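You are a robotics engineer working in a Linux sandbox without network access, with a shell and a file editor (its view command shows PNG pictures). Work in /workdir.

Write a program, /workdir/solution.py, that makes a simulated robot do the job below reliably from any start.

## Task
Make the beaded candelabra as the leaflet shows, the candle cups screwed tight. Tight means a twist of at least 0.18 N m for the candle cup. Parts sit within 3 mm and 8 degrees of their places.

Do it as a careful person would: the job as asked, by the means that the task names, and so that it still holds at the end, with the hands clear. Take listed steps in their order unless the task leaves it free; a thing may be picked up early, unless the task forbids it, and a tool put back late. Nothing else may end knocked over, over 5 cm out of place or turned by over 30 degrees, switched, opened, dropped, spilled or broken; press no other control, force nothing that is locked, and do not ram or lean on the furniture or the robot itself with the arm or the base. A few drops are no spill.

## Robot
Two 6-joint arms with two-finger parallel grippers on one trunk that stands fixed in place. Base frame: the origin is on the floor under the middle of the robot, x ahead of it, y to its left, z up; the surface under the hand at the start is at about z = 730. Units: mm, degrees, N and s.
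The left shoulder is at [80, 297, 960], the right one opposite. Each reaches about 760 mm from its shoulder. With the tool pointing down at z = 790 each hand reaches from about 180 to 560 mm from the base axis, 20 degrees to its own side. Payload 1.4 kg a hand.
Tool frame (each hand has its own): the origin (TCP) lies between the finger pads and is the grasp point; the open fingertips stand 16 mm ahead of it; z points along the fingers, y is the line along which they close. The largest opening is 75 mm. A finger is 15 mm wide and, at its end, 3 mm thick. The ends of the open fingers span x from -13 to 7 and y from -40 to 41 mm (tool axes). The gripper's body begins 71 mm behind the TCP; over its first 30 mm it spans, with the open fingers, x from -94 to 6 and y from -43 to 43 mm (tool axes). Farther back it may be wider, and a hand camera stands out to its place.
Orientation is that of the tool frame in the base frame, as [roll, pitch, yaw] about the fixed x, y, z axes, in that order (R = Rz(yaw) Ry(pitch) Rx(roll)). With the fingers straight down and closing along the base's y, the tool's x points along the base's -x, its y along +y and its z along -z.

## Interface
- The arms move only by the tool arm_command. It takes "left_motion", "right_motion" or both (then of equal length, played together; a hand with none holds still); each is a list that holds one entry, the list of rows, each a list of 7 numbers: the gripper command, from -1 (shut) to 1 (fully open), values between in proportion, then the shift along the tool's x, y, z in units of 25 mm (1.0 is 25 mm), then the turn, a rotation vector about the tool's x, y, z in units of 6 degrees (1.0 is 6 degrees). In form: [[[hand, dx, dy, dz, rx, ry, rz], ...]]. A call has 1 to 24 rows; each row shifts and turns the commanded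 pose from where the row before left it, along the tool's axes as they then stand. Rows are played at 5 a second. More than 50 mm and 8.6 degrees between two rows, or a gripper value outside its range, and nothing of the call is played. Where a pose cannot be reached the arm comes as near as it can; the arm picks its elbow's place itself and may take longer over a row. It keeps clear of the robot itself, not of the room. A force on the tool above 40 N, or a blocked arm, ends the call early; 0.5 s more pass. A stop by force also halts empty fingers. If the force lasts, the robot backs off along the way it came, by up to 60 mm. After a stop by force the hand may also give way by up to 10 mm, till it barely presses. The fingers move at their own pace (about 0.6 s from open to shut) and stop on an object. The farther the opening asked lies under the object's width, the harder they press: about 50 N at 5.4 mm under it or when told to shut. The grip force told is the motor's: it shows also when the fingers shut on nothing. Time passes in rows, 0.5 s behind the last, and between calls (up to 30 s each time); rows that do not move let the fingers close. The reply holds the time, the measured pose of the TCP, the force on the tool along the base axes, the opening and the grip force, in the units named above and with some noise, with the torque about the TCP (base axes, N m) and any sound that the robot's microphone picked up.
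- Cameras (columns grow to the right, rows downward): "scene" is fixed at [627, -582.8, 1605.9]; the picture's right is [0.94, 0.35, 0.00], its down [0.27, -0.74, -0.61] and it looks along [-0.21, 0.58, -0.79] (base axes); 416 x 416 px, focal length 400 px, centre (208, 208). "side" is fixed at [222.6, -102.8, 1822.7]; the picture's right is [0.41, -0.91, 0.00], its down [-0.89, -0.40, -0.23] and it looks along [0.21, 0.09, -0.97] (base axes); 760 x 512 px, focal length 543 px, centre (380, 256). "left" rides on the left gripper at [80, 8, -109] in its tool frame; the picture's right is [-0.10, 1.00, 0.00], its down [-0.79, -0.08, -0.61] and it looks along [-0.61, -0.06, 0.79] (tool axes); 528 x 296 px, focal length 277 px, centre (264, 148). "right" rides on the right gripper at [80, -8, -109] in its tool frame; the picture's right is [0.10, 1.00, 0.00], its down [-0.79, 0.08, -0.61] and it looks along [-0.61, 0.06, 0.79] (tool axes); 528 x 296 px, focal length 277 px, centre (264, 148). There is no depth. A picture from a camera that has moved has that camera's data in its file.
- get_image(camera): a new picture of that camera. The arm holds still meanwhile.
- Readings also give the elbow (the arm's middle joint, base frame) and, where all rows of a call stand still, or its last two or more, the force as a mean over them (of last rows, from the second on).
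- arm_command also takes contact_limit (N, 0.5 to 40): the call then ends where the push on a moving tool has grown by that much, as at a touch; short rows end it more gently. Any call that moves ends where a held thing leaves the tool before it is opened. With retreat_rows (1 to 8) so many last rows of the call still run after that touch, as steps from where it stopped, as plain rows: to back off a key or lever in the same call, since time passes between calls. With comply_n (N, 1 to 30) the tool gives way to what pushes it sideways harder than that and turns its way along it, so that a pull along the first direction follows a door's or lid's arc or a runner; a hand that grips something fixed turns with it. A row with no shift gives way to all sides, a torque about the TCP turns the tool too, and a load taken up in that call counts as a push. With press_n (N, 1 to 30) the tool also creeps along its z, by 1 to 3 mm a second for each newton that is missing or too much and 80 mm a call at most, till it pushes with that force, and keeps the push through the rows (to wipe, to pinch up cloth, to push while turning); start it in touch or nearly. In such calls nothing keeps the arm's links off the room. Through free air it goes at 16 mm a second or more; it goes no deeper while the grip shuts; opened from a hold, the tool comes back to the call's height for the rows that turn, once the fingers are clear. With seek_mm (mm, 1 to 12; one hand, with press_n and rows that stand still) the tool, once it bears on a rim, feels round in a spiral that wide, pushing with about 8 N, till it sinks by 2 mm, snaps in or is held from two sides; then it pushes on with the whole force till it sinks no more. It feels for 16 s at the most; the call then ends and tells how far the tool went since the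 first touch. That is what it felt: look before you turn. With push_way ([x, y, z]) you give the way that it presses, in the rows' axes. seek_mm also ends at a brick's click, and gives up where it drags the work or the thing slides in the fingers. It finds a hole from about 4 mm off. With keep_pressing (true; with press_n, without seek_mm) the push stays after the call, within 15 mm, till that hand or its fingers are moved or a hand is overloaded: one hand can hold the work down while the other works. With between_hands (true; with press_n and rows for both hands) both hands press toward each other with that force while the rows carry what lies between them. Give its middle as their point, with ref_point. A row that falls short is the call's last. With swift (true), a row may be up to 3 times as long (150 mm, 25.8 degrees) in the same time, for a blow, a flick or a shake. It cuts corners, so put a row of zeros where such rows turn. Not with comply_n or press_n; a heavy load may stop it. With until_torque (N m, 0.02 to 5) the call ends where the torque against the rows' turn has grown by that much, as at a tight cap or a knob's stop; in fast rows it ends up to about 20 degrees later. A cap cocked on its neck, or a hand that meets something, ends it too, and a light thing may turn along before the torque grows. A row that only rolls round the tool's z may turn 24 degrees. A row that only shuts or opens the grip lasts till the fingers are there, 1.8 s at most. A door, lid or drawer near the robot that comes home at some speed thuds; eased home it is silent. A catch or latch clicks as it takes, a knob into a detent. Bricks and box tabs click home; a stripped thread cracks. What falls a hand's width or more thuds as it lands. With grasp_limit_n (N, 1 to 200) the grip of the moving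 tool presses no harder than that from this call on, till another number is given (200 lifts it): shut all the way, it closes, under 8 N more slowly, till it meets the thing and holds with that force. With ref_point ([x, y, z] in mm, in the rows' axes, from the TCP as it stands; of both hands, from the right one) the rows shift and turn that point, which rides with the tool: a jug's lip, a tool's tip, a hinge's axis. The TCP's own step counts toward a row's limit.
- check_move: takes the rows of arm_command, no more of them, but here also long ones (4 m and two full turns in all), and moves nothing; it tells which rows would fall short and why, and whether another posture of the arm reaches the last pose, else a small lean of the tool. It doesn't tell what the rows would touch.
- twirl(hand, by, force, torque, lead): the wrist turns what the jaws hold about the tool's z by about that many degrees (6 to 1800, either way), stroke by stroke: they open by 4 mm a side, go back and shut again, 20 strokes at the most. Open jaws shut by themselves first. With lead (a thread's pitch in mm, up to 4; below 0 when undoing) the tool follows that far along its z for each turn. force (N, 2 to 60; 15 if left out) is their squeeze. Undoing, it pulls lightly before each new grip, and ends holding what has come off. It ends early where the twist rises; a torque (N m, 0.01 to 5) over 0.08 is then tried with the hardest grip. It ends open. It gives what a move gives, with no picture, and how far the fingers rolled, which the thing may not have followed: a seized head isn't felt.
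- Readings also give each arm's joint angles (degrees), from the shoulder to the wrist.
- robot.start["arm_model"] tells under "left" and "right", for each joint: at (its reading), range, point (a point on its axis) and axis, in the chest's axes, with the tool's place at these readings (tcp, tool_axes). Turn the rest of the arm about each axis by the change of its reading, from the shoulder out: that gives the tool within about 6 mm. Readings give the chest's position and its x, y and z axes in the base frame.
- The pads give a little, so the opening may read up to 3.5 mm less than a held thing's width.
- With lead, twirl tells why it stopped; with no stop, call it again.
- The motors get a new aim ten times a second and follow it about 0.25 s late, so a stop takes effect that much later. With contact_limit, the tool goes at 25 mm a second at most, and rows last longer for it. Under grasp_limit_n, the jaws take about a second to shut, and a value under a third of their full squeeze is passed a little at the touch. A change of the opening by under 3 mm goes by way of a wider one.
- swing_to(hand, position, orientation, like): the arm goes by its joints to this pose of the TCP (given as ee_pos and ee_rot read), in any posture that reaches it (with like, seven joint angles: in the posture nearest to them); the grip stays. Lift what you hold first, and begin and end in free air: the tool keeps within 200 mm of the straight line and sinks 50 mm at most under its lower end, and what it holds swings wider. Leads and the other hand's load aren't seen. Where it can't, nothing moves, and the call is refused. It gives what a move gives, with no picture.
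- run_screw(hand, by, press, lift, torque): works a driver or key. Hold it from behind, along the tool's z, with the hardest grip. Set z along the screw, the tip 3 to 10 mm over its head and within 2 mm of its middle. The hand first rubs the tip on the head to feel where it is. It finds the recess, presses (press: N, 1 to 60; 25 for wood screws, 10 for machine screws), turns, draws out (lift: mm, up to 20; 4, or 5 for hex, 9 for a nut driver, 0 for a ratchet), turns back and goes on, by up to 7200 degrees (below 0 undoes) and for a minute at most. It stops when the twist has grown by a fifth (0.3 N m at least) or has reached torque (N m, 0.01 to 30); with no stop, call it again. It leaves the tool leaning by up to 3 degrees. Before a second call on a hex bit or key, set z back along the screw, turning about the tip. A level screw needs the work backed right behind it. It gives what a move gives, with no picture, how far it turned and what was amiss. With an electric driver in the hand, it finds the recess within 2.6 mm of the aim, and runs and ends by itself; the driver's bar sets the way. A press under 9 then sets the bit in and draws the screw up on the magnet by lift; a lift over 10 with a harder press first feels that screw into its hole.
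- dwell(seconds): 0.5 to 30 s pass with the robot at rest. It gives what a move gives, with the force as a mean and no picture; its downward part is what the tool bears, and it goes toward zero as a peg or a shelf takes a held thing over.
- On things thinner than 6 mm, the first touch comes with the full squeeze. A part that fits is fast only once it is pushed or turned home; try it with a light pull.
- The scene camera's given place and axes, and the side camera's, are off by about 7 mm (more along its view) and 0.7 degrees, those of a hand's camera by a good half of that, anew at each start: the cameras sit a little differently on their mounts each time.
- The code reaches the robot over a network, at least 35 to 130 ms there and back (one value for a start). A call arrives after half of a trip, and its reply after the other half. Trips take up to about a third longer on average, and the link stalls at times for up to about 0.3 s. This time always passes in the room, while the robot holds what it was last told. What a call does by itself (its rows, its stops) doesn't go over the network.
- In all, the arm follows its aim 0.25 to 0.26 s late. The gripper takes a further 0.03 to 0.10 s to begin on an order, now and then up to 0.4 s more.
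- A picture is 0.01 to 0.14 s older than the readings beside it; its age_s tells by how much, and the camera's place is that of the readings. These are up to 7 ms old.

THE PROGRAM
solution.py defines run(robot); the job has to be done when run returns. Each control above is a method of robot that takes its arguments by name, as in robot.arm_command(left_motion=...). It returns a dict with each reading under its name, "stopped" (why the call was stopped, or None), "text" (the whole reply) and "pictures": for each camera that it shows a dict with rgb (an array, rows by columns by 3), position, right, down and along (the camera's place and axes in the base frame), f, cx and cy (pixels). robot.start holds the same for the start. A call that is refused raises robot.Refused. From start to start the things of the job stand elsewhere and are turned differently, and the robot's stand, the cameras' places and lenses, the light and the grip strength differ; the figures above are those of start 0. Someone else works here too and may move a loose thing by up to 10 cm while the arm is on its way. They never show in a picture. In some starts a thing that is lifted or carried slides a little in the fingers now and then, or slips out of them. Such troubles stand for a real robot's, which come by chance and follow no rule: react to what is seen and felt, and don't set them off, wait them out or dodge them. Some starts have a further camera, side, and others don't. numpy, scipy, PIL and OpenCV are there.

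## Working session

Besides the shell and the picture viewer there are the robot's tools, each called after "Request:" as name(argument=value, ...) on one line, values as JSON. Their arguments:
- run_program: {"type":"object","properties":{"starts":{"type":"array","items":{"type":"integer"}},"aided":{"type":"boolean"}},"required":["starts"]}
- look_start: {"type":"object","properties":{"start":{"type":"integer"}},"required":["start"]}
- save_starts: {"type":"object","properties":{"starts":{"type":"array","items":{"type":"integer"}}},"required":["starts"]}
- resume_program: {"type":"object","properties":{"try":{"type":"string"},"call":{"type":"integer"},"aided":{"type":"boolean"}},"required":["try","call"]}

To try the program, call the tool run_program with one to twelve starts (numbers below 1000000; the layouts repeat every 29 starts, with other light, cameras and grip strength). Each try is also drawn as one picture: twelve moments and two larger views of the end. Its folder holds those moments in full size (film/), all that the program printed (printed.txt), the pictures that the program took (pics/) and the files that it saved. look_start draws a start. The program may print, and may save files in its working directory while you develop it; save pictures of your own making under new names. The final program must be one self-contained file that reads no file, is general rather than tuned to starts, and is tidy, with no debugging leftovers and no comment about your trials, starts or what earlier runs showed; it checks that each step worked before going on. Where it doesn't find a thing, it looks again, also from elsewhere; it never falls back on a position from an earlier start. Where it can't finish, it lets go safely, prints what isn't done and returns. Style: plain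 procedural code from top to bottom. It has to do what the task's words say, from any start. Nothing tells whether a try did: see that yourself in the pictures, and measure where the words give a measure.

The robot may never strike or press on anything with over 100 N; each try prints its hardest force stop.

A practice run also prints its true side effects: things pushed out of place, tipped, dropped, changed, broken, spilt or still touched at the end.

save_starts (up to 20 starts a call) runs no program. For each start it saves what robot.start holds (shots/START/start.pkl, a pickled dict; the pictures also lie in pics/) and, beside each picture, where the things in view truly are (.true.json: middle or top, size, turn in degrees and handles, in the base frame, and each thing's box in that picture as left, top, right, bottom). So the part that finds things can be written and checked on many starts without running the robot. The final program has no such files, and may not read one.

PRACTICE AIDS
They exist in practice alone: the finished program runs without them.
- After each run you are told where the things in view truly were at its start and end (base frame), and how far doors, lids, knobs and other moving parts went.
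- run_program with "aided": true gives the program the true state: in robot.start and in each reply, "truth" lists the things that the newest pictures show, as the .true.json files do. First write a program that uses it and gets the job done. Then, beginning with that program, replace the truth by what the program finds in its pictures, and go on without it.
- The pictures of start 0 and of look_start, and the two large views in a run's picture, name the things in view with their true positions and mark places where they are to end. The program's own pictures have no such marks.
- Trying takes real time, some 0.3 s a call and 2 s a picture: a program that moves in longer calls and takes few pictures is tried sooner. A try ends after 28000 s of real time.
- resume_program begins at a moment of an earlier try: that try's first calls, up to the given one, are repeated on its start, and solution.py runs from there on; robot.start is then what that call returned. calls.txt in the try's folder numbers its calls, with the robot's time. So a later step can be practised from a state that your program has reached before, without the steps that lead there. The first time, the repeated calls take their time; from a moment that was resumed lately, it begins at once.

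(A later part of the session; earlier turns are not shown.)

Request:
run_program(starts=[112,113,114,115,116,117,118,119,120,121,122,123])

```text
start 112: the program ran to its end; ended at 1254 s after 806 calls; force stops 0; side effects: none; picture: runs/025_start112/film.png
truly, at the start (base frame, mm): blue round bead middle [497.0, 297.0, 749.0], turned 99.0 degrees; white disc bead middle [359.0, -11.0, 736.0], turned 47.0 degrees; orange barrel bead middle [576.0, 434.0, 742.0], turned 96.0 degrees; drip dish middle [650.0, 408.0, 735.0], turned 81.0 degrees; green large round bead middle [349.0, 156.0, 743.0], turned 92.0 degrees; white disc bead middle [498.0, 196.0, 745.0], turned 3.0 degrees; red lantern bead middle [454.0, -65.0, 749.0], turned 20.0 degrees; orange barrel bead middle [344.0, 67.0, 742.0], turned -95.0 degrees; red lantern bead middle [544.0, -115.0, 749.0], turned 55.0 degrees; blue round bead middle [566.0, 207.0, 749.0], turned -177.0 degrees; drip dish middle [433.0, 304.0, 744.0], turned -69.0 degrees; blue round bead middle [517.0, -328.0, 740.0], turned 87.0 degrees; white disc bead middle [644.0, 22.0, 745.0], turned -162.0 degrees; orange barrel bead middle [689.0, -257.0, 742.0], turned -4.0 degrees; drip dish middle [362.0, -93.0, 735.0], turned -160.0 degrees; candle cup middle [368.0, -161.0, 748.0], turned 18.0 degrees
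truly, at the end (base frame, mm): blue round bead middle [531.0, 123.0, 771.0], turned 78.0 degrees; white disc bead middle [531.0, -34.0, 788.0], turned 57.0 degrees; orange barrel bead middle [532.0, 123.0, 806.0], turned 59.0 degrees; drip dish middle [531.0, 123.0, 823.0], turned 50.0 degrees; green large round bead middle [531.0, 45.0, 774.0], turned 71.0 degrees; white disc bead middle [531.0, 123.0, 788.0], turned -5.0 degrees; red lantern bead middle [531.0, 44.0, 853.0], turned 25.0 degrees; orange barrel bead middle [532.0, 45.0, 831.0], turned -110.0 degrees; red lantern bead middle [532.0, 45.0, 809.0], turned 70.0 degrees; blue round bead middle [532.0, 45.0, 873.0], turned -172.0 degrees; drip dish middle [532.0, 45.0, 889.0], turned -127.0 degrees; blue round bead middle [531.0, -33.0, 771.0], turned 120.0 degrees; white disc bead middle [532.0, 45.0, 793.0], turned -167.0 degrees; orange barrel bead middle [531.0, -34.0, 806.0], turned 21.0 degrees; drip dish middle [531.0, -34.0, 823.0], turned -154.0 degrees; candle cup middle [531.0, -34.0, 839.0], turned -4.0 degrees
Done: all parts are on their rods, and the three cups are tight.
end 1253.9 {-1: ['blue', 'white', 'orange', 'dish', 'cup'], 0: ['green', 'white', 'red', 'orange', 'red', 'blue', 'dish', 'cup'], 1: ['blue', 'white', 'orange', 'dish', 'cup']}

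start 113: the program ran to its end; ended at 1582 s after 1039 calls; force stops 0; side effects: none; picture: runs/025_start113/film.png
truly, at the start (base frame, mm): blue round bead middle [405.0, 190.0, 740.0], turned -89.0 degrees; white disc bead middle [624.0, -190.0, 736.0], turned 176.0 degrees; orange barrel bead middle [692.0, 506.0, 742.0], turned 88.0 degrees; drip dish middle [676.0, 239.0, 744.0], turned 83.0 degrees; green large round bead middle [490.0, -43.0, 752.0], turned -55.0 degrees; white disc bead middle [414.0, 331.0, 736.0], turned -42.0 degrees; red lantern bead middle [506.0, 153.0, 749.0], turned 101.0 degrees; orange barrel bead middle [488.0, 409.0, 751.0], turned 135.0 degrees; red lantern bead middle [660.0, -37.0, 749.0], turned 114.0 degrees; blue round bead middle [474.0, 345.0, 749.0], turned -98.0 degrees; drip dish middle [680.0, 389.0, 744.0], turned 24.0 degrees; blue round bead middle [382.0, 33.0, 740.0], turned -9.0 degrees; white disc bead middle [408.0, 104.0, 736.0], turned -44.0 degrees; orange barrel bead middle [537.0, -126.0, 751.0], turned 41.0 degrees; drip dish middle [486.0, 58.0, 744.0], turned 169.0 degrees; candle cup middle [402.0, -22.0, 748.0], turned -93.0 degrees
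truly, at the end (base frame, mm): blue round bead middle [584.0, 141.0, 873.0], turned -105.0 degrees; white disc bead middle [585.0, 63.0, 788.0], turned -161.0 degrees; orange barrel bead middle [584.0, 140.0, 831.0], turned 63.0 degrees; drip dish middle [583.0, 219.0, 823.0], turned 91.0 degrees; green large round bead middle [584.0, 141.0, 774.0], turned -34.0 degrees; white disc bead middle [583.0, 219.0, 788.0], turned -55.0 degrees; red lantern bead middle [584.0, 141.0, 809.0], turned 103.0 degrees; orange barrel bead middle [583.0, 219.0, 806.0], turned 111.0 degrees; red lantern bead middle [584.0, 141.0, 853.0], turned 149.0 degrees; blue round bead middle [583.0, 219.0, 771.0], turned -113.0 degrees; drip dish middle [584.0, 141.0, 889.0], turned 143.0 degrees; blue round bead middle [586.0, 62.0, 771.0], turned 8.0 degrees; white disc bead middle [584.0, 141.0, 793.0], turned -31.0 degrees; orange barrel bead middle [585.0, 63.0, 806.0], turned 70.0 degrees; drip dish middle [586.0, 63.0, 823.0], turned -175.0 degrees; candle cup middle [585.0, 63.0, 839.0], turned -108.0 degrees
Done: all parts are on their rods, and the three cups are tight.
end 1582.4 {-1: ['blue', 'white', 'orange', 'dish', 'cup'], 0: ['green', 'white', 'red', 'orange', 'red', 'blue', 'dish', 'cup'], 1: ['blue', 'white', 'orange', 'dish', 'cup']}

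start 114: the program ran to its end; ended at 1228 s after 774 calls; force stops 0; side effects: none; picture: runs/025_start114/film.png
truly, at the start (base frame, mm): blue round bead middle [471.0, 234.0, 749.0], turned -50.0 degrees; white disc bead middle [631.0, -223.0, 745.0], turned -142.0 degrees; orange barrel bead middle [336.0, 153.0, 742.0], turned -172.0 degrees; drip dish middle [510.0, 342.0, 735.0], turned -39.0 degrees; green large round bead middle [357.0, -174.0, 743.0], turned 51.0 degrees; white disc bead middle [642.0, 38.0, 745.0], turned -42.0 degrees; red lantern bead middle [604.0, -102.0, 749.0], turned 11.0 degrees; orange barrel bead middle [414.0, 225.0, 751.0], turned 47.0 degrees; red lantern bead middle [698.0, -323.0, 740.0], turned 127.0 degrees; blue round bead middle [707.0, 257.0, 740.0], turned -142.0 degrees; drip dish middle [548.0, 204.0, 744.0], turned -105.0 degrees; blue round bead middle [428.0, -283.0, 749.0], turned 77.0 degrees; white disc bead middle [427.0, -178.0, 745.0], turned 142.0 degrees; orange barrel bead middle [419.0, -368.0, 742.0], turned 23.0 degrees; drip dish middle [335.0, -70.0, 735.0], turned 110.0 degrees; candle cup middle [596.0, -286.0, 757.0], turned 97.0 degrees
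truly, at the end (base frame, mm): blue round bead middle [532.0, 73.0, 771.0], turned -66.0 degrees; white disc bead middle [532.0, -83.0, 788.0], turned -125.0 degrees; orange barrel bead middle [531.0, -6.0, 831.0], turned 160.0 degrees; drip dish middle [532.0, 73.0, 823.0], turned -71.0 degrees; green large round bead middle [531.0, -6.0, 774.0], turned 60.0 degrees; white disc bead middle [532.0, -6.0, 793.0], turned -38.0 degrees; red lantern bead middle [531.0, -6.0, 809.0], turned 47.0 degrees; orange barrel bead middle [532.0, 73.0, 806.0], turned 19.0 degrees; red lantern bead middle [531.0, -6.0, 853.0], turned 160.0 degrees; blue round bead middle [531.0, -6.0, 873.0], turned -175.0 degrees; drip dish middle [531.0, -6.0, 889.0], turned -171.0 degrees; blue round bead middle [532.0, -84.0, 771.0], turned 33.0 degrees; white disc bead middle [532.0, 73.0, 788.0], turned 161.0 degrees; orange barrel bead middle [532.0, -83.0, 806.0], turned 57.0 degrees; drip dish middle [532.0, -84.0, 823.0], turned 147.0 degrees; candle cup middle [532.0, -84.0, 839.0], turned 90.0 degrees
Done: all parts are on their rods, and the three cups are tight.
end 1228.1 {-1: ['blue', 'white', 'orange', 'dish', 'cup'], 0: ['green', 'white', 'red', 'orange', 'red', 'blue', 'dish', 'cup'], 1: ['blue', 'white', 'orange', 'dish', 'cup']}

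start 115: the program ran to its end; ended at 1314 s after 845 calls; force stops 0; side effects: none; picture: runs/025_start115/film.png
truly, at the start (base frame, mm): blue round bead middle [408.0, 338.0, 740.0], turned 28.0 degrees; white disc bead middle [606.0, -377.0, 736.0], turned 160.0 degrees; orange barrel bead middle [566.0, 180.0, 751.0], turned 38.0 degrees; drip dish middle [632.0, 207.0, 744.0], turned -29.0 degrees; green large round bead middle [479.0, -233.0, 752.0], turned 69.0 degrees; white disc bead middle [332.0, 153.0, 736.0], turned 117.0 degrees; red lantern bead middle [637.0, -9.0, 749.0], turned -84.0 degrees; orange barrel bead middle [441.0, -18.0, 751.0], turned 113.0 degrees; red lantern bead middle [344.0, -33.0, 740.0], turned 113.0 degrees; blue round bead middle [437.0, 145.0, 749.0], turned 136.0 degrees; drip dish middle [544.0, 354.0, 735.0], turned -176.0 degrees; blue round bead middle [630.0, -287.0, 750.0], turned 171.0 degrees; white disc bead middle [480.0, 244.0, 745.0], turned 147.0 degrees; orange barrel bead middle [430.0, -250.0, 751.0], turned 58.0 degrees; drip dish middle [621.0, 84.0, 744.0], turned 24.0 degrees; candle cup middle [431.0, -143.0, 757.0], turned -114.0 degrees
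truly, at the end (base frame, mm): blue round bead middle [542.0, 73.0, 771.0], turned -7.0 degrees; white disc bead middle [535.0, -82.0, 788.0], turned -170.0 degrees; orange barrel bead middle [542.0, 74.0, 806.0], turned 20.0 degrees; drip dish middle [534.0, -82.0, 823.0], turned -37.0 degrees; green large round bead middle [539.0, -4.0, 774.0], turned 89.0 degrees; white disc bead middle [538.0, -4.0, 793.0], turned 88.0 degrees; red lantern bead middle [538.0, -4.0, 853.0], turned -107.0 degrees; orange barrel bead middle [538.0, -4.0, 831.0], turned 104.0 degrees; red lantern bead middle [538.0, -4.0, 809.0], turned 100.0 degrees; blue round bead middle [535.0, -82.0, 771.0], turned 106.0 degrees; drip dish middle [542.0, 74.0, 823.0], turned 147.0 degrees; blue round bead middle [538.0, -4.0, 873.0], turned -143.0 degrees; white disc bead middle [542.0, 74.0, 788.0], turned 124.0 degrees; orange barrel bead middle [534.0, -82.0, 806.0], turned 71.0 degrees; drip dish middle [538.0, -4.0, 889.0], turned 67.0 degrees; candle cup middle [535.0, -82.0, 839.0], turned -145.0 degrees
Done: all parts are on their rods, and the three cups are tight.
end 1314.0 {-1: ['blue', 'white', 'orange', 'dish', 'cup'], 0: ['green', 'white', 'red', 'orange', 'red', 'blue', 'dish', 'cup'], 1: ['blue', 'white', 'orange', 'dish', 'cup']}

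start 116: the program ran to its end; ended at 1409 s after 882 calls; force stops 0; side effects: none; picture: runs/025_start116/film.png
truly, at the start (base frame, mm): blue round bead middle [417.0, 413.0, 740.0], turned 80.0 degrees; white disc bead middle [588.0, -223.0, 745.0], turned 21.0 degrees; orange barrel bead middle [621.0, -12.0, 751.0], turned -116.0 degrees; drip dish middle [425.0, 153.0, 744.0], turned -60.0 degrees; green large round bead middle [338.0, 110.0, 743.0], turned -71.0 degrees; white disc bead middle [499.0, 316.0, 745.0], turned -90.0 degrees; red lantern bead middle [323.0, -234.0, 740.0], turned 121.0 degrees; orange barrel bead middle [715.0, 338.0, 742.0], turned -127.0 degrees; red lantern bead middle [413.0, -214.0, 749.0], turned -125.0 degrees; blue round bead middle [420.0, 231.0, 749.0], turned 114.0 degrees; drip dish middle [632.0, 59.0, 744.0], turned -5.0 degrees; blue round bead middle [484.0, -103.0, 749.0], turned 2.0 degrees; white disc bead middle [321.0, -53.0, 736.0], turned 45.0 degrees; orange barrel bead middle [412.0, -78.0, 751.0], turned 0.0 degrees; drip dish middle [729.0, -256.0, 735.0], turned -63.0 degrees; candle cup middle [444.0, 88.0, 757.0], turned -157.0 degrees
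truly, at the end (base frame, mm): blue round bead middle [531.0, 123.0, 771.0], turned 43.0 degrees; white disc bead middle [530.0, 45.0, 793.0], turned 12.0 degrees; orange barrel bead middle [531.0, 45.0, 831.0], turned -108.0 degrees; drip dish middle [531.0, 123.0, 823.0], turned -71.0 degrees; green large round bead middle [530.0, 45.0, 774.0], turned -64.0 degrees; white disc bead middle [531.0, 122.0, 788.0], turned -164.0 degrees; red lantern bead middle [531.0, 45.0, 809.0], turned 144.0 degrees; orange barrel bead middle [531.0, 122.0, 806.0], turned -139.0 degrees; red lantern bead middle [531.0, 45.0, 853.0], turned -94.0 degrees; blue round bead middle [531.0, 45.0, 873.0], turned 94.0 degrees; drip dish middle [531.0, 45.0, 889.0], turned -34.0 degrees; blue round bead middle [530.0, -33.0, 771.0], turned 22.0 degrees; white disc bead middle [530.0, -33.0, 788.0], turned 63.0 degrees; orange barrel bead middle [530.0, -33.0, 806.0], turned 20.0 degrees; drip dish middle [530.0, -33.0, 823.0], turned -47.0 degrees; candle cup middle [531.0, -33.0, 839.0], turned 175.0 degrees
Done: all parts are on their rods, and the three cups are tight.
end 1408.8 {-1: ['blue', 'white', 'orange', 'dish', 'cup'], 0: ['green', 'white', 'red', 'orange', 'red', 'blue', 'dish', 'cup'], 1: ['blue', 'white', 'orange', 'dish', 'cup']}

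start 117: the program ran to its end; ended at 1342 s after 822 calls; force stops 0; side effects: none; picture: runs/025_start117/film.png
truly, at the start (base frame, mm): blue round bead middle [382.0, 180.0, 743.0], turned -56.0 degrees; white disc bead middle [555.0, -276.0, 745.0], turned 34.0 degrees; orange barrel bead middle [369.0, -24.0, 742.0], turned 57.0 degrees; drip dish middle [499.0, 299.0, 735.0], turned 110.0 degrees; green large round bead middle [645.0, -96.0, 752.0], turned -10.0 degrees; white disc bead middle [578.0, 161.0, 745.0], turned 178.0 degrees; red lantern bead middle [360.0, -126.0, 740.0], turned 45.0 degrees; orange barrel bead middle [412.0, 54.0, 751.0], turned 31.0 degrees; red lantern bead middle [646.0, -10.0, 749.0], turned -72.0 degrees; blue round bead middle [457.0, -47.0, 749.0], turned -16.0 degrees; drip dish middle [666.0, 277.0, 735.0], turned 106.0 degrees; blue round bead middle [453.0, -259.0, 749.0], turned -12.0 degrees; white disc bead middle [348.0, 70.0, 736.0], turned 14.0 degrees; orange barrel bead middle [574.0, -416.0, 742.0], turned 100.0 degrees; drip dish middle [537.0, -206.0, 744.0], turned 90.0 degrees; candle cup middle [444.0, -160.0, 757.0], turned -178.0 degrees
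truly, at the end (base frame, mm): blue round bead middle [573.0, -61.0, 873.0], turned -113.0 degrees; white disc bead middle [542.0, -133.0, 788.0], turned 29.0 degrees; orange barrel bead middle [573.0, -61.0, 831.0], turned 43.0 degrees; drip dish middle [605.0, 11.0, 823.0], turned 55.0 degrees; green large round bead middle [573.0, -61.0, 774.0], turned -14.0 degrees; white disc bead middle [605.0, 11.0, 788.0], turned 138.0 degrees; red lantern bead middle [573.0, -61.0, 809.0], turned 19.0 degrees; orange barrel bead middle [604.0, 10.0, 806.0], turned 31.0 degrees; red lantern bead middle [573.0, -61.0, 853.0], turned -68.0 degrees; blue round bead middle [605.0, 10.0, 771.0], turned -29.0 degrees; drip dish middle [573.0, -61.0, 889.0], turned -28.0 degrees; blue round bead middle [542.0, -132.0, 771.0], turned -23.0 degrees; white disc bead middle [573.0, -61.0, 793.0], turned -34.0 degrees; orange barrel bead middle [542.0, -133.0, 806.0], turned 107.0 degrees; drip dish middle [542.0, -132.0, 823.0], turned 37.0 degrees; candle cup middle [605.0, 10.0, 839.0], turned 147.0 degrees
Not done: cup on the middle rod
end 1341.9 {-1: ['blue', 'white', 'orange', 'dish', 'cup'], 0: ['green', 'white', 'red', 'orange', 'red', 'blue', 'dish', 'cup'], 1: ['blue', 'white', 'orange', 'dish', 'cup']}

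start 118: the program ran to its end; ended at 1264 s after 826 calls; force stops 0; side effects: none; picture: runs/025_start118/film.png
truly, at the start (base frame, mm): blue round bead middle [593.0, 95.0, 749.0], turned 103.0 degrees; white disc bead middle [321.0, -224.0, 736.0], turned 176.0 degrees; orange barrel bead middle [373.0, 123.0, 742.0], turned -62.0 degrees; drip dish middle [436.0, 103.0, 744.0], turned -90.0 degrees; green large round bead middle [632.0, -301.0, 752.0], turned -77.0 degrees; white disc bead middle [474.0, 311.0, 736.0], turned -112.0 degrees; red lantern bead middle [546.0, -207.0, 749.0], turned -7.0 degrees; orange barrel bead middle [632.0, -48.0, 751.0], turned -105.0 degrees; red lantern bead middle [443.0, -198.0, 749.0], turned -9.0 degrees; blue round bead middle [542.0, 212.0, 749.0], turned 8.0 degrees; drip dish middle [358.0, 37.0, 735.0], turned 112.0 degrees; blue round bead middle [436.0, -390.0, 740.0], turned -11.0 degrees; white disc bead middle [452.0, 202.0, 745.0], turned -177.0 degrees; orange barrel bead middle [360.0, -94.0, 742.0], turned -48.0 degrees; drip dish middle [437.0, -123.0, 744.0], turned 127.0 degrees; candle cup middle [274.0, -139.0, 748.0], turned -155.0 degrees
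truly, at the end (base frame, mm): blue round bead middle [532.0, -57.0, 873.0], turned 86.0 degrees; white disc bead middle [533.0, -135.0, 788.0], turned -163.0 degrees; orange barrel bead middle [532.0, 21.0, 806.0], turned -88.0 degrees; drip dish middle [532.0, 21.0, 823.0], turned -94.0 degrees; green large round bead middle [532.0, -57.0, 774.0], turned -49.0 degrees; white disc bead middle [532.0, 22.0, 788.0], turned -143.0 degrees; red lantern bead middle [532.0, -57.0, 809.0], turned 9.0 degrees; orange barrel bead middle [532.0, -57.0, 831.0], turned -135.0 degrees; red lantern bead middle [532.0, -57.0, 853.0], turned 3.0 degrees; blue round bead middle [532.0, 22.0, 771.0], turned 24.0 degrees; drip dish middle [532.0, -57.0, 889.0], turned 69.0 degrees; blue round bead middle [533.0, -135.0, 771.0], turned 21.0 degrees; white disc bead middle [532.0, -57.0, 793.0], turned 159.0 degrees; orange barrel bead middle [533.0, -135.0, 806.0], turned -62.0 degrees; drip dish middle [533.0, -135.0, 823.0], turned 121.0 degrees; candle cup middle [533.0, -57.0, 905.0], turned 118.0 degrees
Done: all parts are on their rods, and the three cups are tight.
end 1263.7 {-1: ['blue', 'white', 'orange', 'dish', 'cup'], 0: ['green', 'white', 'red', 'orange', 'red', 'blue', 'dish', 'cup'], 1: ['blue', 'white', 'orange', 'dish', 'cup']}

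start 119: the program ran to its end; ended at 1313 s after 849 calls; force stops 0; side effects: none; picture: runs/025_start119/film.png
truly, at the start (base frame, mm): blue round bead middle [466.0, 219.0, 749.0], turned 87.0 degrees; white disc bead middle [702.0, -277.0, 736.0], turned 51.0 degrees; orange barrel bead middle [624.0, -8.0, 751.0], turned -89.0 degrees; drip dish middle [568.0, 409.0, 735.0], turned -41.0 degrees; green large round bead middle [436.0, -136.0, 752.0], turned -133.0 degrees; white disc bead middle [637.0, 99.0, 745.0], turned 104.0 degrees; red lantern bead middle [449.0, -30.0, 749.0], turned 20.0 degrees; orange barrel bead middle [414.0, 56.0, 751.0], turned 95.0 degrees; red lantern bead middle [612.0, -313.0, 740.0], turned 0.0 degrees; blue round bead middle [336.0, 73.0, 740.0], turned -50.0 degrees; drip dish middle [633.0, 163.0, 744.0], turned -79.0 degrees; blue round bead middle [344.0, 6.0, 740.0], turned -133.0 degrees; white disc bead middle [440.0, 136.0, 745.0], turned -146.0 degrees; orange barrel bead middle [794.0, -198.0, 742.0], turned 18.0 degrees; drip dish middle [516.0, -325.0, 735.0], turned 159.0 degrees; candle cup middle [359.0, -134.0, 748.0], turned -45.0 degrees
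truly, at the end (base frame, mm): blue round bead middle [532.0, 122.0, 771.0], turned 78.0 degrees; white disc bead middle [532.0, -34.0, 788.0], turned 77.0 degrees; orange barrel bead middle [532.0, -34.0, 806.0], turned -87.0 degrees; drip dish middle [532.0, 122.0, 823.0], turned -75.0 degrees; green large round bead middle [532.0, 44.0, 774.0], turned -110.0 degrees; white disc bead middle [532.0, 43.0, 793.0], turned 107.0 degrees; red lantern bead middle [532.0, 44.0, 853.0], turned 20.0 degrees; orange barrel bead middle [532.0, 122.0, 806.0], turned 85.0 degrees; red lantern bead middle [532.0, 44.0, 809.0], turned 35.0 degrees; blue round bead middle [532.0, 44.0, 873.0], turned -72.0 degrees; drip dish middle [532.0, 44.0, 889.0], turned -120.0 degrees; blue round bead middle [532.0, -34.0, 771.0], turned -123.0 degrees; white disc bead middle [532.0, 122.0, 788.0], turned -143.0 degrees; orange barrel bead middle [532.0, 44.0, 831.0], turned 84.0 degrees; drip dish middle [532.0, -35.0, 823.0], turned -169.0 degrees; candle cup middle [532.0, 44.0, 905.0], turned -87.0 degrees
Done: all parts are on their rods, and the three cups are tight.
end 1313.0 {-1: ['blue', 'white', 'orange', 'dish', 'cup'], 0: ['green', 'white', 'red', 'orange', 'red', 'blue', 'dish', 'cup'], 1: ['blue', 'white', 'orange', 'dish', 'cup']}

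start 120: the program ran to its end; ended at 1345 s after 877 calls; force stops 0; side effects: none; picture: runs/025_start120/film.png
truly, at the start (base frame, mm): blue round bead middle [614.0, 99.0, 749.0], turned 49.0 degrees; white disc bead middle [333.0, -228.0, 736.0], turned 39.0 degrees; orange barrel bead middle [480.0, 202.0, 751.0], turned 82.0 degrees; drip dish middle [567.0, 316.0, 735.0], turned 132.0 degrees; green large round bead middle [451.0, -297.0, 752.0], turned -180.0 degrees; white disc bead middle [404.0, 296.0, 736.0], turned 29.0 degrees; red lantern bead middle [547.0, -257.0, 749.0], turned -58.0 degrees; orange barrel bead middle [415.0, 191.0, 751.0], turned 123.0 degrees; red lantern bead middle [363.0, -306.0, 740.0], turned -97.0 degrees; blue round bead middle [457.0, -78.0, 749.0], turned 174.0 degrees; drip dish middle [611.0, 186.0, 744.0], turned -44.0 degrees; blue round bead middle [441.0, -162.0, 749.0], turned -107.0 degrees; white disc bead middle [630.0, -149.0, 745.0], turned -53.0 degrees; orange barrel bead middle [458.0, -255.0, 751.0], turned -11.0 degrees; drip dish middle [623.0, -275.0, 744.0], turned 47.0 degrees; candle cup middle [650.0, -85.0, 757.0], turned -130.0 degrees
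truly, at the end (base frame, mm): blue round bead middle [531.0, 22.0, 771.0], turned 39.0 degrees; white disc bead middle [528.0, -134.0, 788.0], turned 43.0 degrees; orange barrel bead middle [531.0, 23.0, 806.0], turned 64.0 degrees; drip dish middle [531.0, 23.0, 823.0], turned 100.0 degrees; green large round bead middle [529.0, -55.0, 774.0], turned 170.0 degrees; white disc bead middle [531.0, 23.0, 788.0], turned -1.0 degrees; red lantern bead middle [530.0, -55.0, 853.0], turned -38.0 degrees; orange barrel bead middle [530.0, -56.0, 831.0], turned 89.0 degrees; red lantern bead middle [530.0, -55.0, 809.0], turned -71.0 degrees; blue round bead middle [530.0, -55.0, 873.0], turned 168.0 degrees; drip dish middle [530.0, -55.0, 889.0], turned -71.0 degrees; blue round bead middle [528.0, -133.0, 771.0], turned -109.0 degrees; white disc bead middle [530.0, -55.0, 793.0], turned -43.0 degrees; orange barrel bead middle [529.0, -133.0, 806.0], turned 1.0 degrees; drip dish middle [528.0, -134.0, 823.0], turned 62.0 degrees; candle cup middle [529.0, -134.0, 839.0], turned 173.0 degrees
Done: all parts are on their rods, and the three cups are tight.
end 1344.9 {-1: ['blue', 'white', 'orange', 'dish', 'cup'], 0: ['green', 'white', 'red', 'orange', 'red', 'blue', 'dish', 'cup'], 1: ['blue', 'white', 'orange', 'dish', 'cup']}

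start 121: the program ran to its end; ended at 1391 s after 872 calls; force stops 0; side effects: none; picture: runs/025_start121/film.png
truly, at the start (base frame, mm): blue round bead middle [421.0, 57.0, 749.0], turned 91.0 degrees; white disc bead middle [598.0, -134.0, 745.0], turned 105.0 degrees; orange barrel bead middle [460.0, -159.0, 751.0], turned 133.0 degrees; drip dish middle [346.0, 25.0, 735.0], turned 131.0 degrees; green large round bead middle [597.0, -299.0, 752.0], turned -104.0 degrees; white disc bead middle [743.0, 210.0, 736.0], turned -138.0 degrees; red lantern bead middle [455.0, -337.0, 749.0], turned -113.0 degrees; orange barrel bead middle [373.0, 191.0, 740.0], turned -81.0 degrees; red lantern bead middle [447.0, -96.0, 749.0], turned -103.0 degrees; blue round bead middle [487.0, 133.0, 749.0], turned 31.0 degrees; drip dish middle [635.0, 126.0, 744.0], turned -6.0 degrees; blue round bead middle [638.0, -187.0, 749.0], turned -64.0 degrees; white disc bead middle [438.0, 138.0, 745.0], turned 107.0 degrees; orange barrel bead middle [514.0, -209.0, 751.0], turned 54.0 degrees; drip dish middle [640.0, -404.0, 735.0], turned 35.0 degrees; candle cup middle [397.0, -414.0, 748.0], turned 67.0 degrees
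truly, at the end (base frame, mm): blue round bead middle [530.0, -56.0, 873.0], turned 95.0 degrees; white disc bead middle [529.0, -134.0, 788.0], turned 105.0 degrees; orange barrel bead middle [532.0, 22.0, 806.0], turned 150.0 degrees; drip dish middle [531.0, -55.0, 889.0], turned 101.0 degrees; green large round bead middle [530.0, -56.0, 774.0], turned -78.0 degrees; white disc bead middle [530.0, -56.0, 793.0], turned -158.0 degrees; red lantern bead middle [530.0, -56.0, 853.0], turned -85.0 degrees; orange barrel bead middle [531.0, -55.0, 831.0], turned -160.0 degrees; red lantern bead middle [530.0, -56.0, 809.0], turned -106.0 degrees; blue round bead middle [532.0, 22.0, 771.0], turned 20.0 degrees; drip dish middle [532.0, 22.0, 823.0], turned -21.0 degrees; blue round bead middle [529.0, -134.0, 771.0], turned -56.0 degrees; white disc bead middle [532.0, 21.0, 788.0], turned 91.0 degrees; orange barrel bead middle [529.0, -134.0, 806.0], turned 59.0 degrees; drip dish middle [529.0, -134.0, 823.0], turned 60.0 degrees; candle cup middle [529.0, -134.0, 839.0], turned 74.0 degrees
Done: all parts are on their rods, and the three cups are tight.
end 1391.0 {-1: ['blue', 'white', 'orange', 'dish', 'cup'], 0: ['green', 'white', 'red', 'orange', 'red', 'blue', 'dish', 'cup'], 1: ['blue', 'white', 'orange', 'dish', 'cup']}

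start 122: the program ran to its end; ended at 1398 s after 851 calls; force stops 0; side effects: none; picture: runs/025_start122/film.png
truly, at the start (base frame, mm): blue round bead middle [350.0, 43.0, 740.0], turned -76.0 degrees; white disc bead middle [557.0, -321.0, 736.0], turned 122.0 degrees; orange barrel bead middle [532.0, 313.0, 751.0], turned 134.0 degrees; drip dish middle [544.0, 414.0, 735.0], turned -173.0 degrees; green large round bead middle [380.0, -298.0, 743.0], turned -139.0 degrees; white disc bead middle [636.0, 44.0, 745.0], turned -90.0 degrees; red lantern bead middle [440.0, 38.0, 749.0], turned 178.0 degrees; orange barrel bead middle [698.0, 381.0, 742.0], turned 69.0 degrees; red lantern bead middle [382.0, -162.0, 742.0], turned 55.0 degrees; blue round bead middle [460.0, 393.0, 740.0], turned 67.0 degrees; drip dish middle [754.0, 298.0, 735.0], turned 44.0 degrees; blue round bead middle [730.0, -281.0, 740.0], turned -73.0 degrees; white disc bead middle [344.0, 239.0, 736.0], turned 75.0 degrees; orange barrel bead middle [414.0, -75.0, 751.0], turned -90.0 degrees; drip dish middle [476.0, -120.0, 744.0], turned 34.0 degrees; candle cup middle [649.0, -35.0, 757.0], turned 5.0 degrees
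truly, at the end (base frame, mm): blue round bead middle [533.0, 43.0, 873.0], turned -91.0 degrees; white disc bead middle [532.0, -35.0, 788.0], turned 154.0 degrees; orange barrel bead middle [533.0, 44.0, 831.0], turned 125.0 degrees; drip dish middle [533.0, 121.0, 823.0], turned 151.0 degrees; white disc bead middle [533.0, 43.0, 793.0], turned -109.0 degrees; red lantern bead middle [534.0, 43.0, 809.0], turned 172.0 degrees; orange barrel bead middle [534.0, 121.0, 806.0], turned 40.0 degrees; red lantern bead middle [533.0, 43.0, 853.0], turned 89.0 degrees; blue round bead middle [534.0, 122.0, 771.0], turned 33.0 degrees; drip dish middle [533.0, 44.0, 889.0], turned 13.0 degrees; blue round bead middle [533.0, -35.0, 771.0], turned -45.0 degrees; white disc bead middle [533.0, 121.0, 788.0], turned 54.0 degrees; orange barrel bead middle [532.0, -35.0, 806.0], turned -71.0 degrees; drip dish middle [532.0, -35.0, 823.0], turned 66.0 degrees; candle cup middle [533.0, -35.0, 839.0], turned -16.0 degrees; candle cup middle [533.0, 43.0, 905.0], turned 108.0 degrees
Done: all parts are on their rods, and the three cups are tight.
end 1398.2 {-1: ['blue', 'white', 'orange', 'dish', 'cup'], 0: ['green', 'white', 'red', 'orange', 'red', 'blue', 'dish', 'cup'], 1: ['blue', 'white', 'orange', 'dish', 'cup']}

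start 123: the program ran to its end; ended at 1281 s after 798 calls; force stops 0; side effects: none; picture: runs/025_start123/film.png
truly, at the start (base frame, mm): blue round bead middle [627.0, -107.0, 749.0], turned 91.0 degrees; white disc bead middle [308.0, -232.0, 736.0], turned 68.0 degrees; orange barrel bead middle [413.0, -37.0, 751.0], turned -117.0 degrees; drip dish middle [631.0, 93.0, 744.0], turned 112.0 degrees; green large round bead middle [553.0, -375.0, 743.0], turned -146.0 degrees; white disc bead middle [624.0, 320.0, 736.0], turned -136.0 degrees; red lantern bead middle [628.0, -426.0, 740.0], turned 83.0 degrees; orange barrel bead middle [618.0, 194.0, 751.0], turned -174.0 degrees; red lantern bead middle [460.0, -170.0, 749.0], turned -176.0 degrees; blue round bead middle [486.0, 314.0, 740.0], turned -176.0 degrees; drip dish middle [338.0, -21.0, 735.0], turned -18.0 degrees; blue round bead middle [461.0, -94.0, 749.0], turned 12.0 degrees; white disc bead middle [427.0, 169.0, 745.0], turned 10.0 degrees; orange barrel bead middle [429.0, -332.0, 751.0], turned 31.0 degrees; drip dish middle [355.0, -98.0, 735.0], turned 80.0 degrees; candle cup middle [508.0, -427.0, 748.0], turned -110.0 degrees
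truly, at the end (base frame, mm): blue round bead middle [534.0, -133.0, 771.0], turned 80.0 degrees; white disc bead middle [533.0, -133.0, 788.0], turned 90.0 degrees; orange barrel bead middle [534.0, -55.0, 831.0], turned -104.0 degrees; drip dish middle [535.0, 23.0, 823.0], turned 101.0 degrees; green large round bead middle [534.0, -56.0, 774.0], turned -45.0 degrees; white disc bead middle [534.0, 23.0, 788.0], turned -171.0 degrees; red lantern bead middle [534.0, -56.0, 853.0], turned 122.0 degrees; orange barrel bead middle [534.0, 23.0, 806.0], turned 165.0 degrees; red lantern bead middle [534.0, -55.0, 809.0], turned -168.0 degrees; blue round bead middle [534.0, 22.0, 771.0], turned 151.0 degrees; drip dish middle [534.0, -55.0, 889.0], turned -70.0 degrees; blue round bead middle [534.0, -55.0, 873.0], turned 11.0 degrees; white disc bead middle [534.0, -55.0, 793.0], turned -7.0 degrees; orange barrel bead middle [534.0, -134.0, 806.0], turned -11.0 degrees; drip dish middle [534.0, -134.0, 823.0], turned 64.0 degrees; candle cup middle [534.0, -133.0, 839.0], turned -107.0 degrees
Done: all parts are on their rods, and the three cups are tight.
end 1281.1 {-1: ['blue', 'white', 'orange', 'dish', 'cup'], 0: ['green', 'white', 'red', 'orange', 'red', 'blue', 'dish', 'cup'], 1: ['blue', 'white', 'orange', 'dish', 'cup']}
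```

```bash
cd /workdir; sed -n '/PLAN cup/,$p' runs/025_start117/out.txt | cut -c1-210 | tail -75
```

```text
 912.9 #612  cup v124 (array([ 1.4, -1.4,  1.2]), array([-2.3,  0. , -0. ]))
 918.7 #615  stroke t32 to -45 at -44 [-1.8  3.5 -0.4] F [-3.3, 0.0, -0.1] M [-0.35, 0.05, 0.04] 26.2
 923.8 #618  cup v125 (array([ 1.6, -1.6,  1.1]), array([-0.2, -0.2, -0.1]))
 929.5 #621  stroke t32 to -45 at -44 [-1.7  4.  -0.1] F [-5.4, 0.1, 0.0] M [-0.28, -0.24, 0.04] 26.6
 935.0 #624  cup v126 (array([ 1.5, -1.5,  0.7]), array([ 0.1,  0.1, -0.4]))
 944.6 #628  stroke t32 to -45 at -44 [-2.   3.8  0.1] F [-3.6, 0.8, 1.3] M [-0.39, 0.24, 0.01] 25.8
 950.3 #631  cup v127 (array([ 1.9,  0. ,  0.2]), array([ 1.5, -0.3, -0.5]))
 960.3 #635  stroke t32 to -45 at -44 [-0.9  1.7  0.2] F [-5.6, 1.1, 0.0] M [-0.26, -0.18, 0.07] 26.6
 965.8 #638  cup v128 (array([ 2.4,  1.3, -0.3]), array([ 1.3, -0.4, -0.5]))
 971.2 #641   stop turn_cup<screw stopped in row 6 (right hand): the torque grew by the amount asked; the commanded pose is now t p [ 528.3 -138.4  849.9] F [-1.9, -0.1, -0.2] w 25.8
 971.2 #641  stroke t32 to -45 at 62 [-2.3 -1.2  0.4] F [-1.9, -0.1, -0.2] M [0.2, -0.31, -0.07] 25.8
 973.7 #644  cup v129 (array([ 1.1,  3.1, -0.4]), array([ 0.1,  2.2, -0.1]))
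 987.7 #656 TIGHTEN False [0.12, 0.12, 0.19, 0.2, 0.22, 0.26, 0.25, 0.24, 0.16, 0.17]
 991.4 #659  cup v130 (array([ 2.4,  2.2, -0.6]), array([-0.8, -1.3, -0.2]))
 994.3 #662   stop turn_cup<screw stopped in row 2 (right hand): the torque grew by the amount asked; the commanded pose is now t p [ 529.9 -135.7  851.6] F [-3.6, 0.1, -0.1] w 25.5
 994.3 #662  stroke t32 to -45 at 82 [-1.5  0.8  2.5] F [-3.6, 0.1, -0.1] M [0.2, -0.17, -0.18] 25.5
 997.4 #665  cup v131 (array([ 1.2,  3.5, -0.7]), array([-0.1,  1.8, -0.1]))
1002.9 #670 TIGHTEN True [0.2, 0.3, 0.37]
1006.3 #673 SCREWED True
1006.3 #674  base v132 x1 0.51 [530.3 -55.8   0.4] [-1.   0.5  0.5]
1006.3 #674  seen v132 0.69 0.0 
1006.3 #674 == FIT cup -1 True cpu 42
1006.3 #674 PLAN cup (0,) right [ 621.6 -180.9  756.8] h12 t32 lift 0 cost 0.3 onto 27
1013.8 #678  look v133 1.08 moved [ 2.1  0.6 -1.2] axis [ 0.  0.  1.] 
1017.6 #681  close v134 True [ 0.2 -0.6  0.9]  elbow 66
1022.4 #684  take [  5.3   0.   11.4] w 26.2 [(27.0, 7.2), (26.2, 55.0)]
1029.2 #688  held v135 1.07 [  4.2   0.   10.6] lean [ 1.7  1.6] 
1029.2 #688  rod 0.60 [ 0.4 -0.3 -1. ] hl [ 0.2 -0.4 -1. ]
1035.6 #692   stop feel_for_tip<thread stopped in row 3 (right hand): the force on the tool changed by as much as was asked; the comma p [527.8 -55.9 919.7] F [-5.3, -2.1, -3.1] w 26.2
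1035.6 #692  FEEL cup True [-1.   1.4 -6. ] F [-5.3, -2.1, -3.1]
1038.5 #693  stroke t32 to -28 at -27 [ 1.2 -0.6  2.6] F [-2.1, -1.5, 2.4] M [-0.06, 0.1, 0.04] 25.8
1045.2 #698  base v136 x1 0.55 [530.3 -55.8   0.4] [-1.   0.5  0.5]
1045.2 #698  seen v136 0.83 4.7 
1047.5 #700  cup v137 (array([-0.9, -1.9,  4. ]), array([-1.8, -1.2,  1. ]))
1052.8 #703  cup v138 (array([ 1.6, -1.9,  4. ]), array([-0.2, -2.6,  0.1]))
1060.1 #706  stroke t43 to -37 at -36 [-0.7  0.7  1.5] F [-5.4, -3.2, -0.9] M [-0.03, -0.25, 0.04] 26.6
1067.2 #709  cup v139 (array([ 2.4, -3.1,  3.9]), array([-1.3, -0.7, -0.2]))
1074.6 #712  stroke t43 to -37 at -35 [-1.3  1.7  1.1] F [-4.7, 0.0, 0.1] M [-0.26, -0.15, -0.02] 25.8
1081.7 #715  base v140 x1 0.56 [532.3 -57.3   0.9] [ 1. -1.  1.]
1081.7 #715  cup v140 (array([ 0.4, -2.4,  4. ]), array([-0.8,  0. ,  0.2]))
1089.2 #718  stroke t43 to -37 at -35 [-1.1  3.   0. ] F [-4.2, 2.6, 0.6] M [-0.62, -0.19, 0.05] 26.6
1096.1 #721  cup v141 (array([ 1.5, -2.3,  3.9]), array([-0. , -1. , -0.2]))
1104.4 #725  stroke t43 to -37 at -36 [-1.8  3.5  1.8] F [0.0, 6.9, 6.3] M [-0.47, -0.03, -0.03] 25.8
1111.6 #728  cup v142 (array([ 1.2, -1.7,  3.8]), array([ 0.7,  0.2, -0.1]))
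1119.8 #732  stroke t43 to -37 at -35 [-0.6  3.6  0.4] F [-3.1, 2.7, 2.7] M [-0.54, 0.35, 0.09] 26.6
1126.8 #735  base v143 x1 0.58 [536.8 -57.3  -2.1] [ 5.5 -1.  -2. ]
1126.8 #735  cup v143 (array([ 0.4,  0.3,  2.5]), array([ 1.7, -3.8, -1.2]))
1136.0 #739  stroke t43 to -37 at -37 [-0.5  0.9  1.4] F [-5.8, 1.5, 3.3] M [-0.36, -0.07, 0.01] 26.2
1144.5 #743  cup v144 (array([ 0.5, -0.4,  2.5]), array([-0.7, -0.1, -0. ]))
1153.3 #747  stroke t43 to -37 at -36 [-0.4  1.7 -0.5] F [-2.7, 4.6, 5.1] M [-0.51, -0.01, 0.05] 26.2
1161.8 #751  cup v145 (array([ 0.8, -0.2,  2. ]), array([ 0.2, -0.3, -0.5]))
1170.5 #755  stroke t43 to -37 at -37 [-1.4  2.2 -0.2] F [-5.3, 1.3, 3.2] M [-0.38, -0.06, 0.06] 26.6
1179.0 #759  cup v146 (array([ 1.6, -1.1,  1.8]), array([-1. , -0.8, -0.3]))
1188.0 #763  stroke t43 to -37 at -36 [ 5.   2.6 -0. ] F [-0.8, 3.1, 1.9] M [-0.68, 0.41, 0.05] 25.8
1196.0 #767  base v147 x1 0.55 [548.8 -57.3  -8.1] [17.5 -1.  -8. ]
1196.0 #767  cup v147 (array([ 0. , -1.3,  1.4]), array([ -1. , -10.4,  -0.3]))
1210.0 #771  stroke t43 to -37 at -37 [-1.5  3.   2.1] F [0.1, 8.1, 6.7] M [-0.42, 0.15, 0.04] 26.6
1218.9 #775  cup v148 (array([ 0.2, -1.4,  1.3]), array([-0.1, -0.2, -0.2]))
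1228.2 #779  stroke t43 to -29 at -28 [-0.9  2.3 -1.3] F [-5.4, 2.4, 2.2] M [-0.56, 0.06, 0.04] 26.2
1234.5 #782  cup v149 (array([ 1.5, -0.7,  1. ]), array([ 0.8, -1.2, -0.2]))
1244.3 #786  stroke t43 to -29 at -28 [-0.7  1.2  1.2] F [-5.9, 2.9, 5.5] M [-0.55, 0.18, 0.09] 25.8
1245.9 #787   stop open_jaws<screw out of reach p [545.4 -53.  918.8] F [1.6, 2.2, 0.2] w 39.9
1250.6 #789  cup v150 (array([ 3.1, -0.6,  0.7]), array([ 0.2, -1.5, -0.3]))
1260.2 #793  stroke t43 to -29 at -27 [10.8 -1.6 -0.8] F [-0.2, 0.8, 1.2] M [-0.52, 0.49, 0.11] 26.2
1266.3 #796  base v151 x1 0.15 [548.8 -57.3  -8.1] [17.5 -1.  -8. ]
1266.3 #796  cup v151 (array([ 24. ,   0.5,   0.5]), array([  2.3, -20.9,  -0.2]))
1279.3 #800  stroke t43 to -29 at -28 [-5.4 -2.4 -0. ] F [-4.8, 0.6, 2.5] M [-0.17, 0.03, 0.1] 25.8
1289.8 #804  base v152 x1 0.10 [548.8 -57.3  -8.1] [17.5 -1.  -8. ]
1289.8 #804  cup v152 (array([26.5, -3.5, -0.4]), array([-3.9, -2.7, -0.9]))
1307.0 #809  stroke t43 to -29 at -29 [-0.5 -1.9  1.1] F [-5.2, -1.1, -0.1] M [0.11, -0.28, 0.04] 26.2
1318.0 #813  base v153 x1 0.15 [548.8 -57.3  -8.1] [17.5 -1.  -8. ]
1318.0 #813  cup v153 (array([26.6, -4.8, -0.6]), array([-1.2, -0.2, -0.2]))
1332.6 #818  stroke t43 to -29 at -29 [-2.   0.3 -0.6] F [-5.4, -1.6, 0.5] M [0.19, -0.08, 0.03] 26.2
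1339.1 #821 SCREWED False
1339.1 #821 == FIT cup 0 False cpu 49
```

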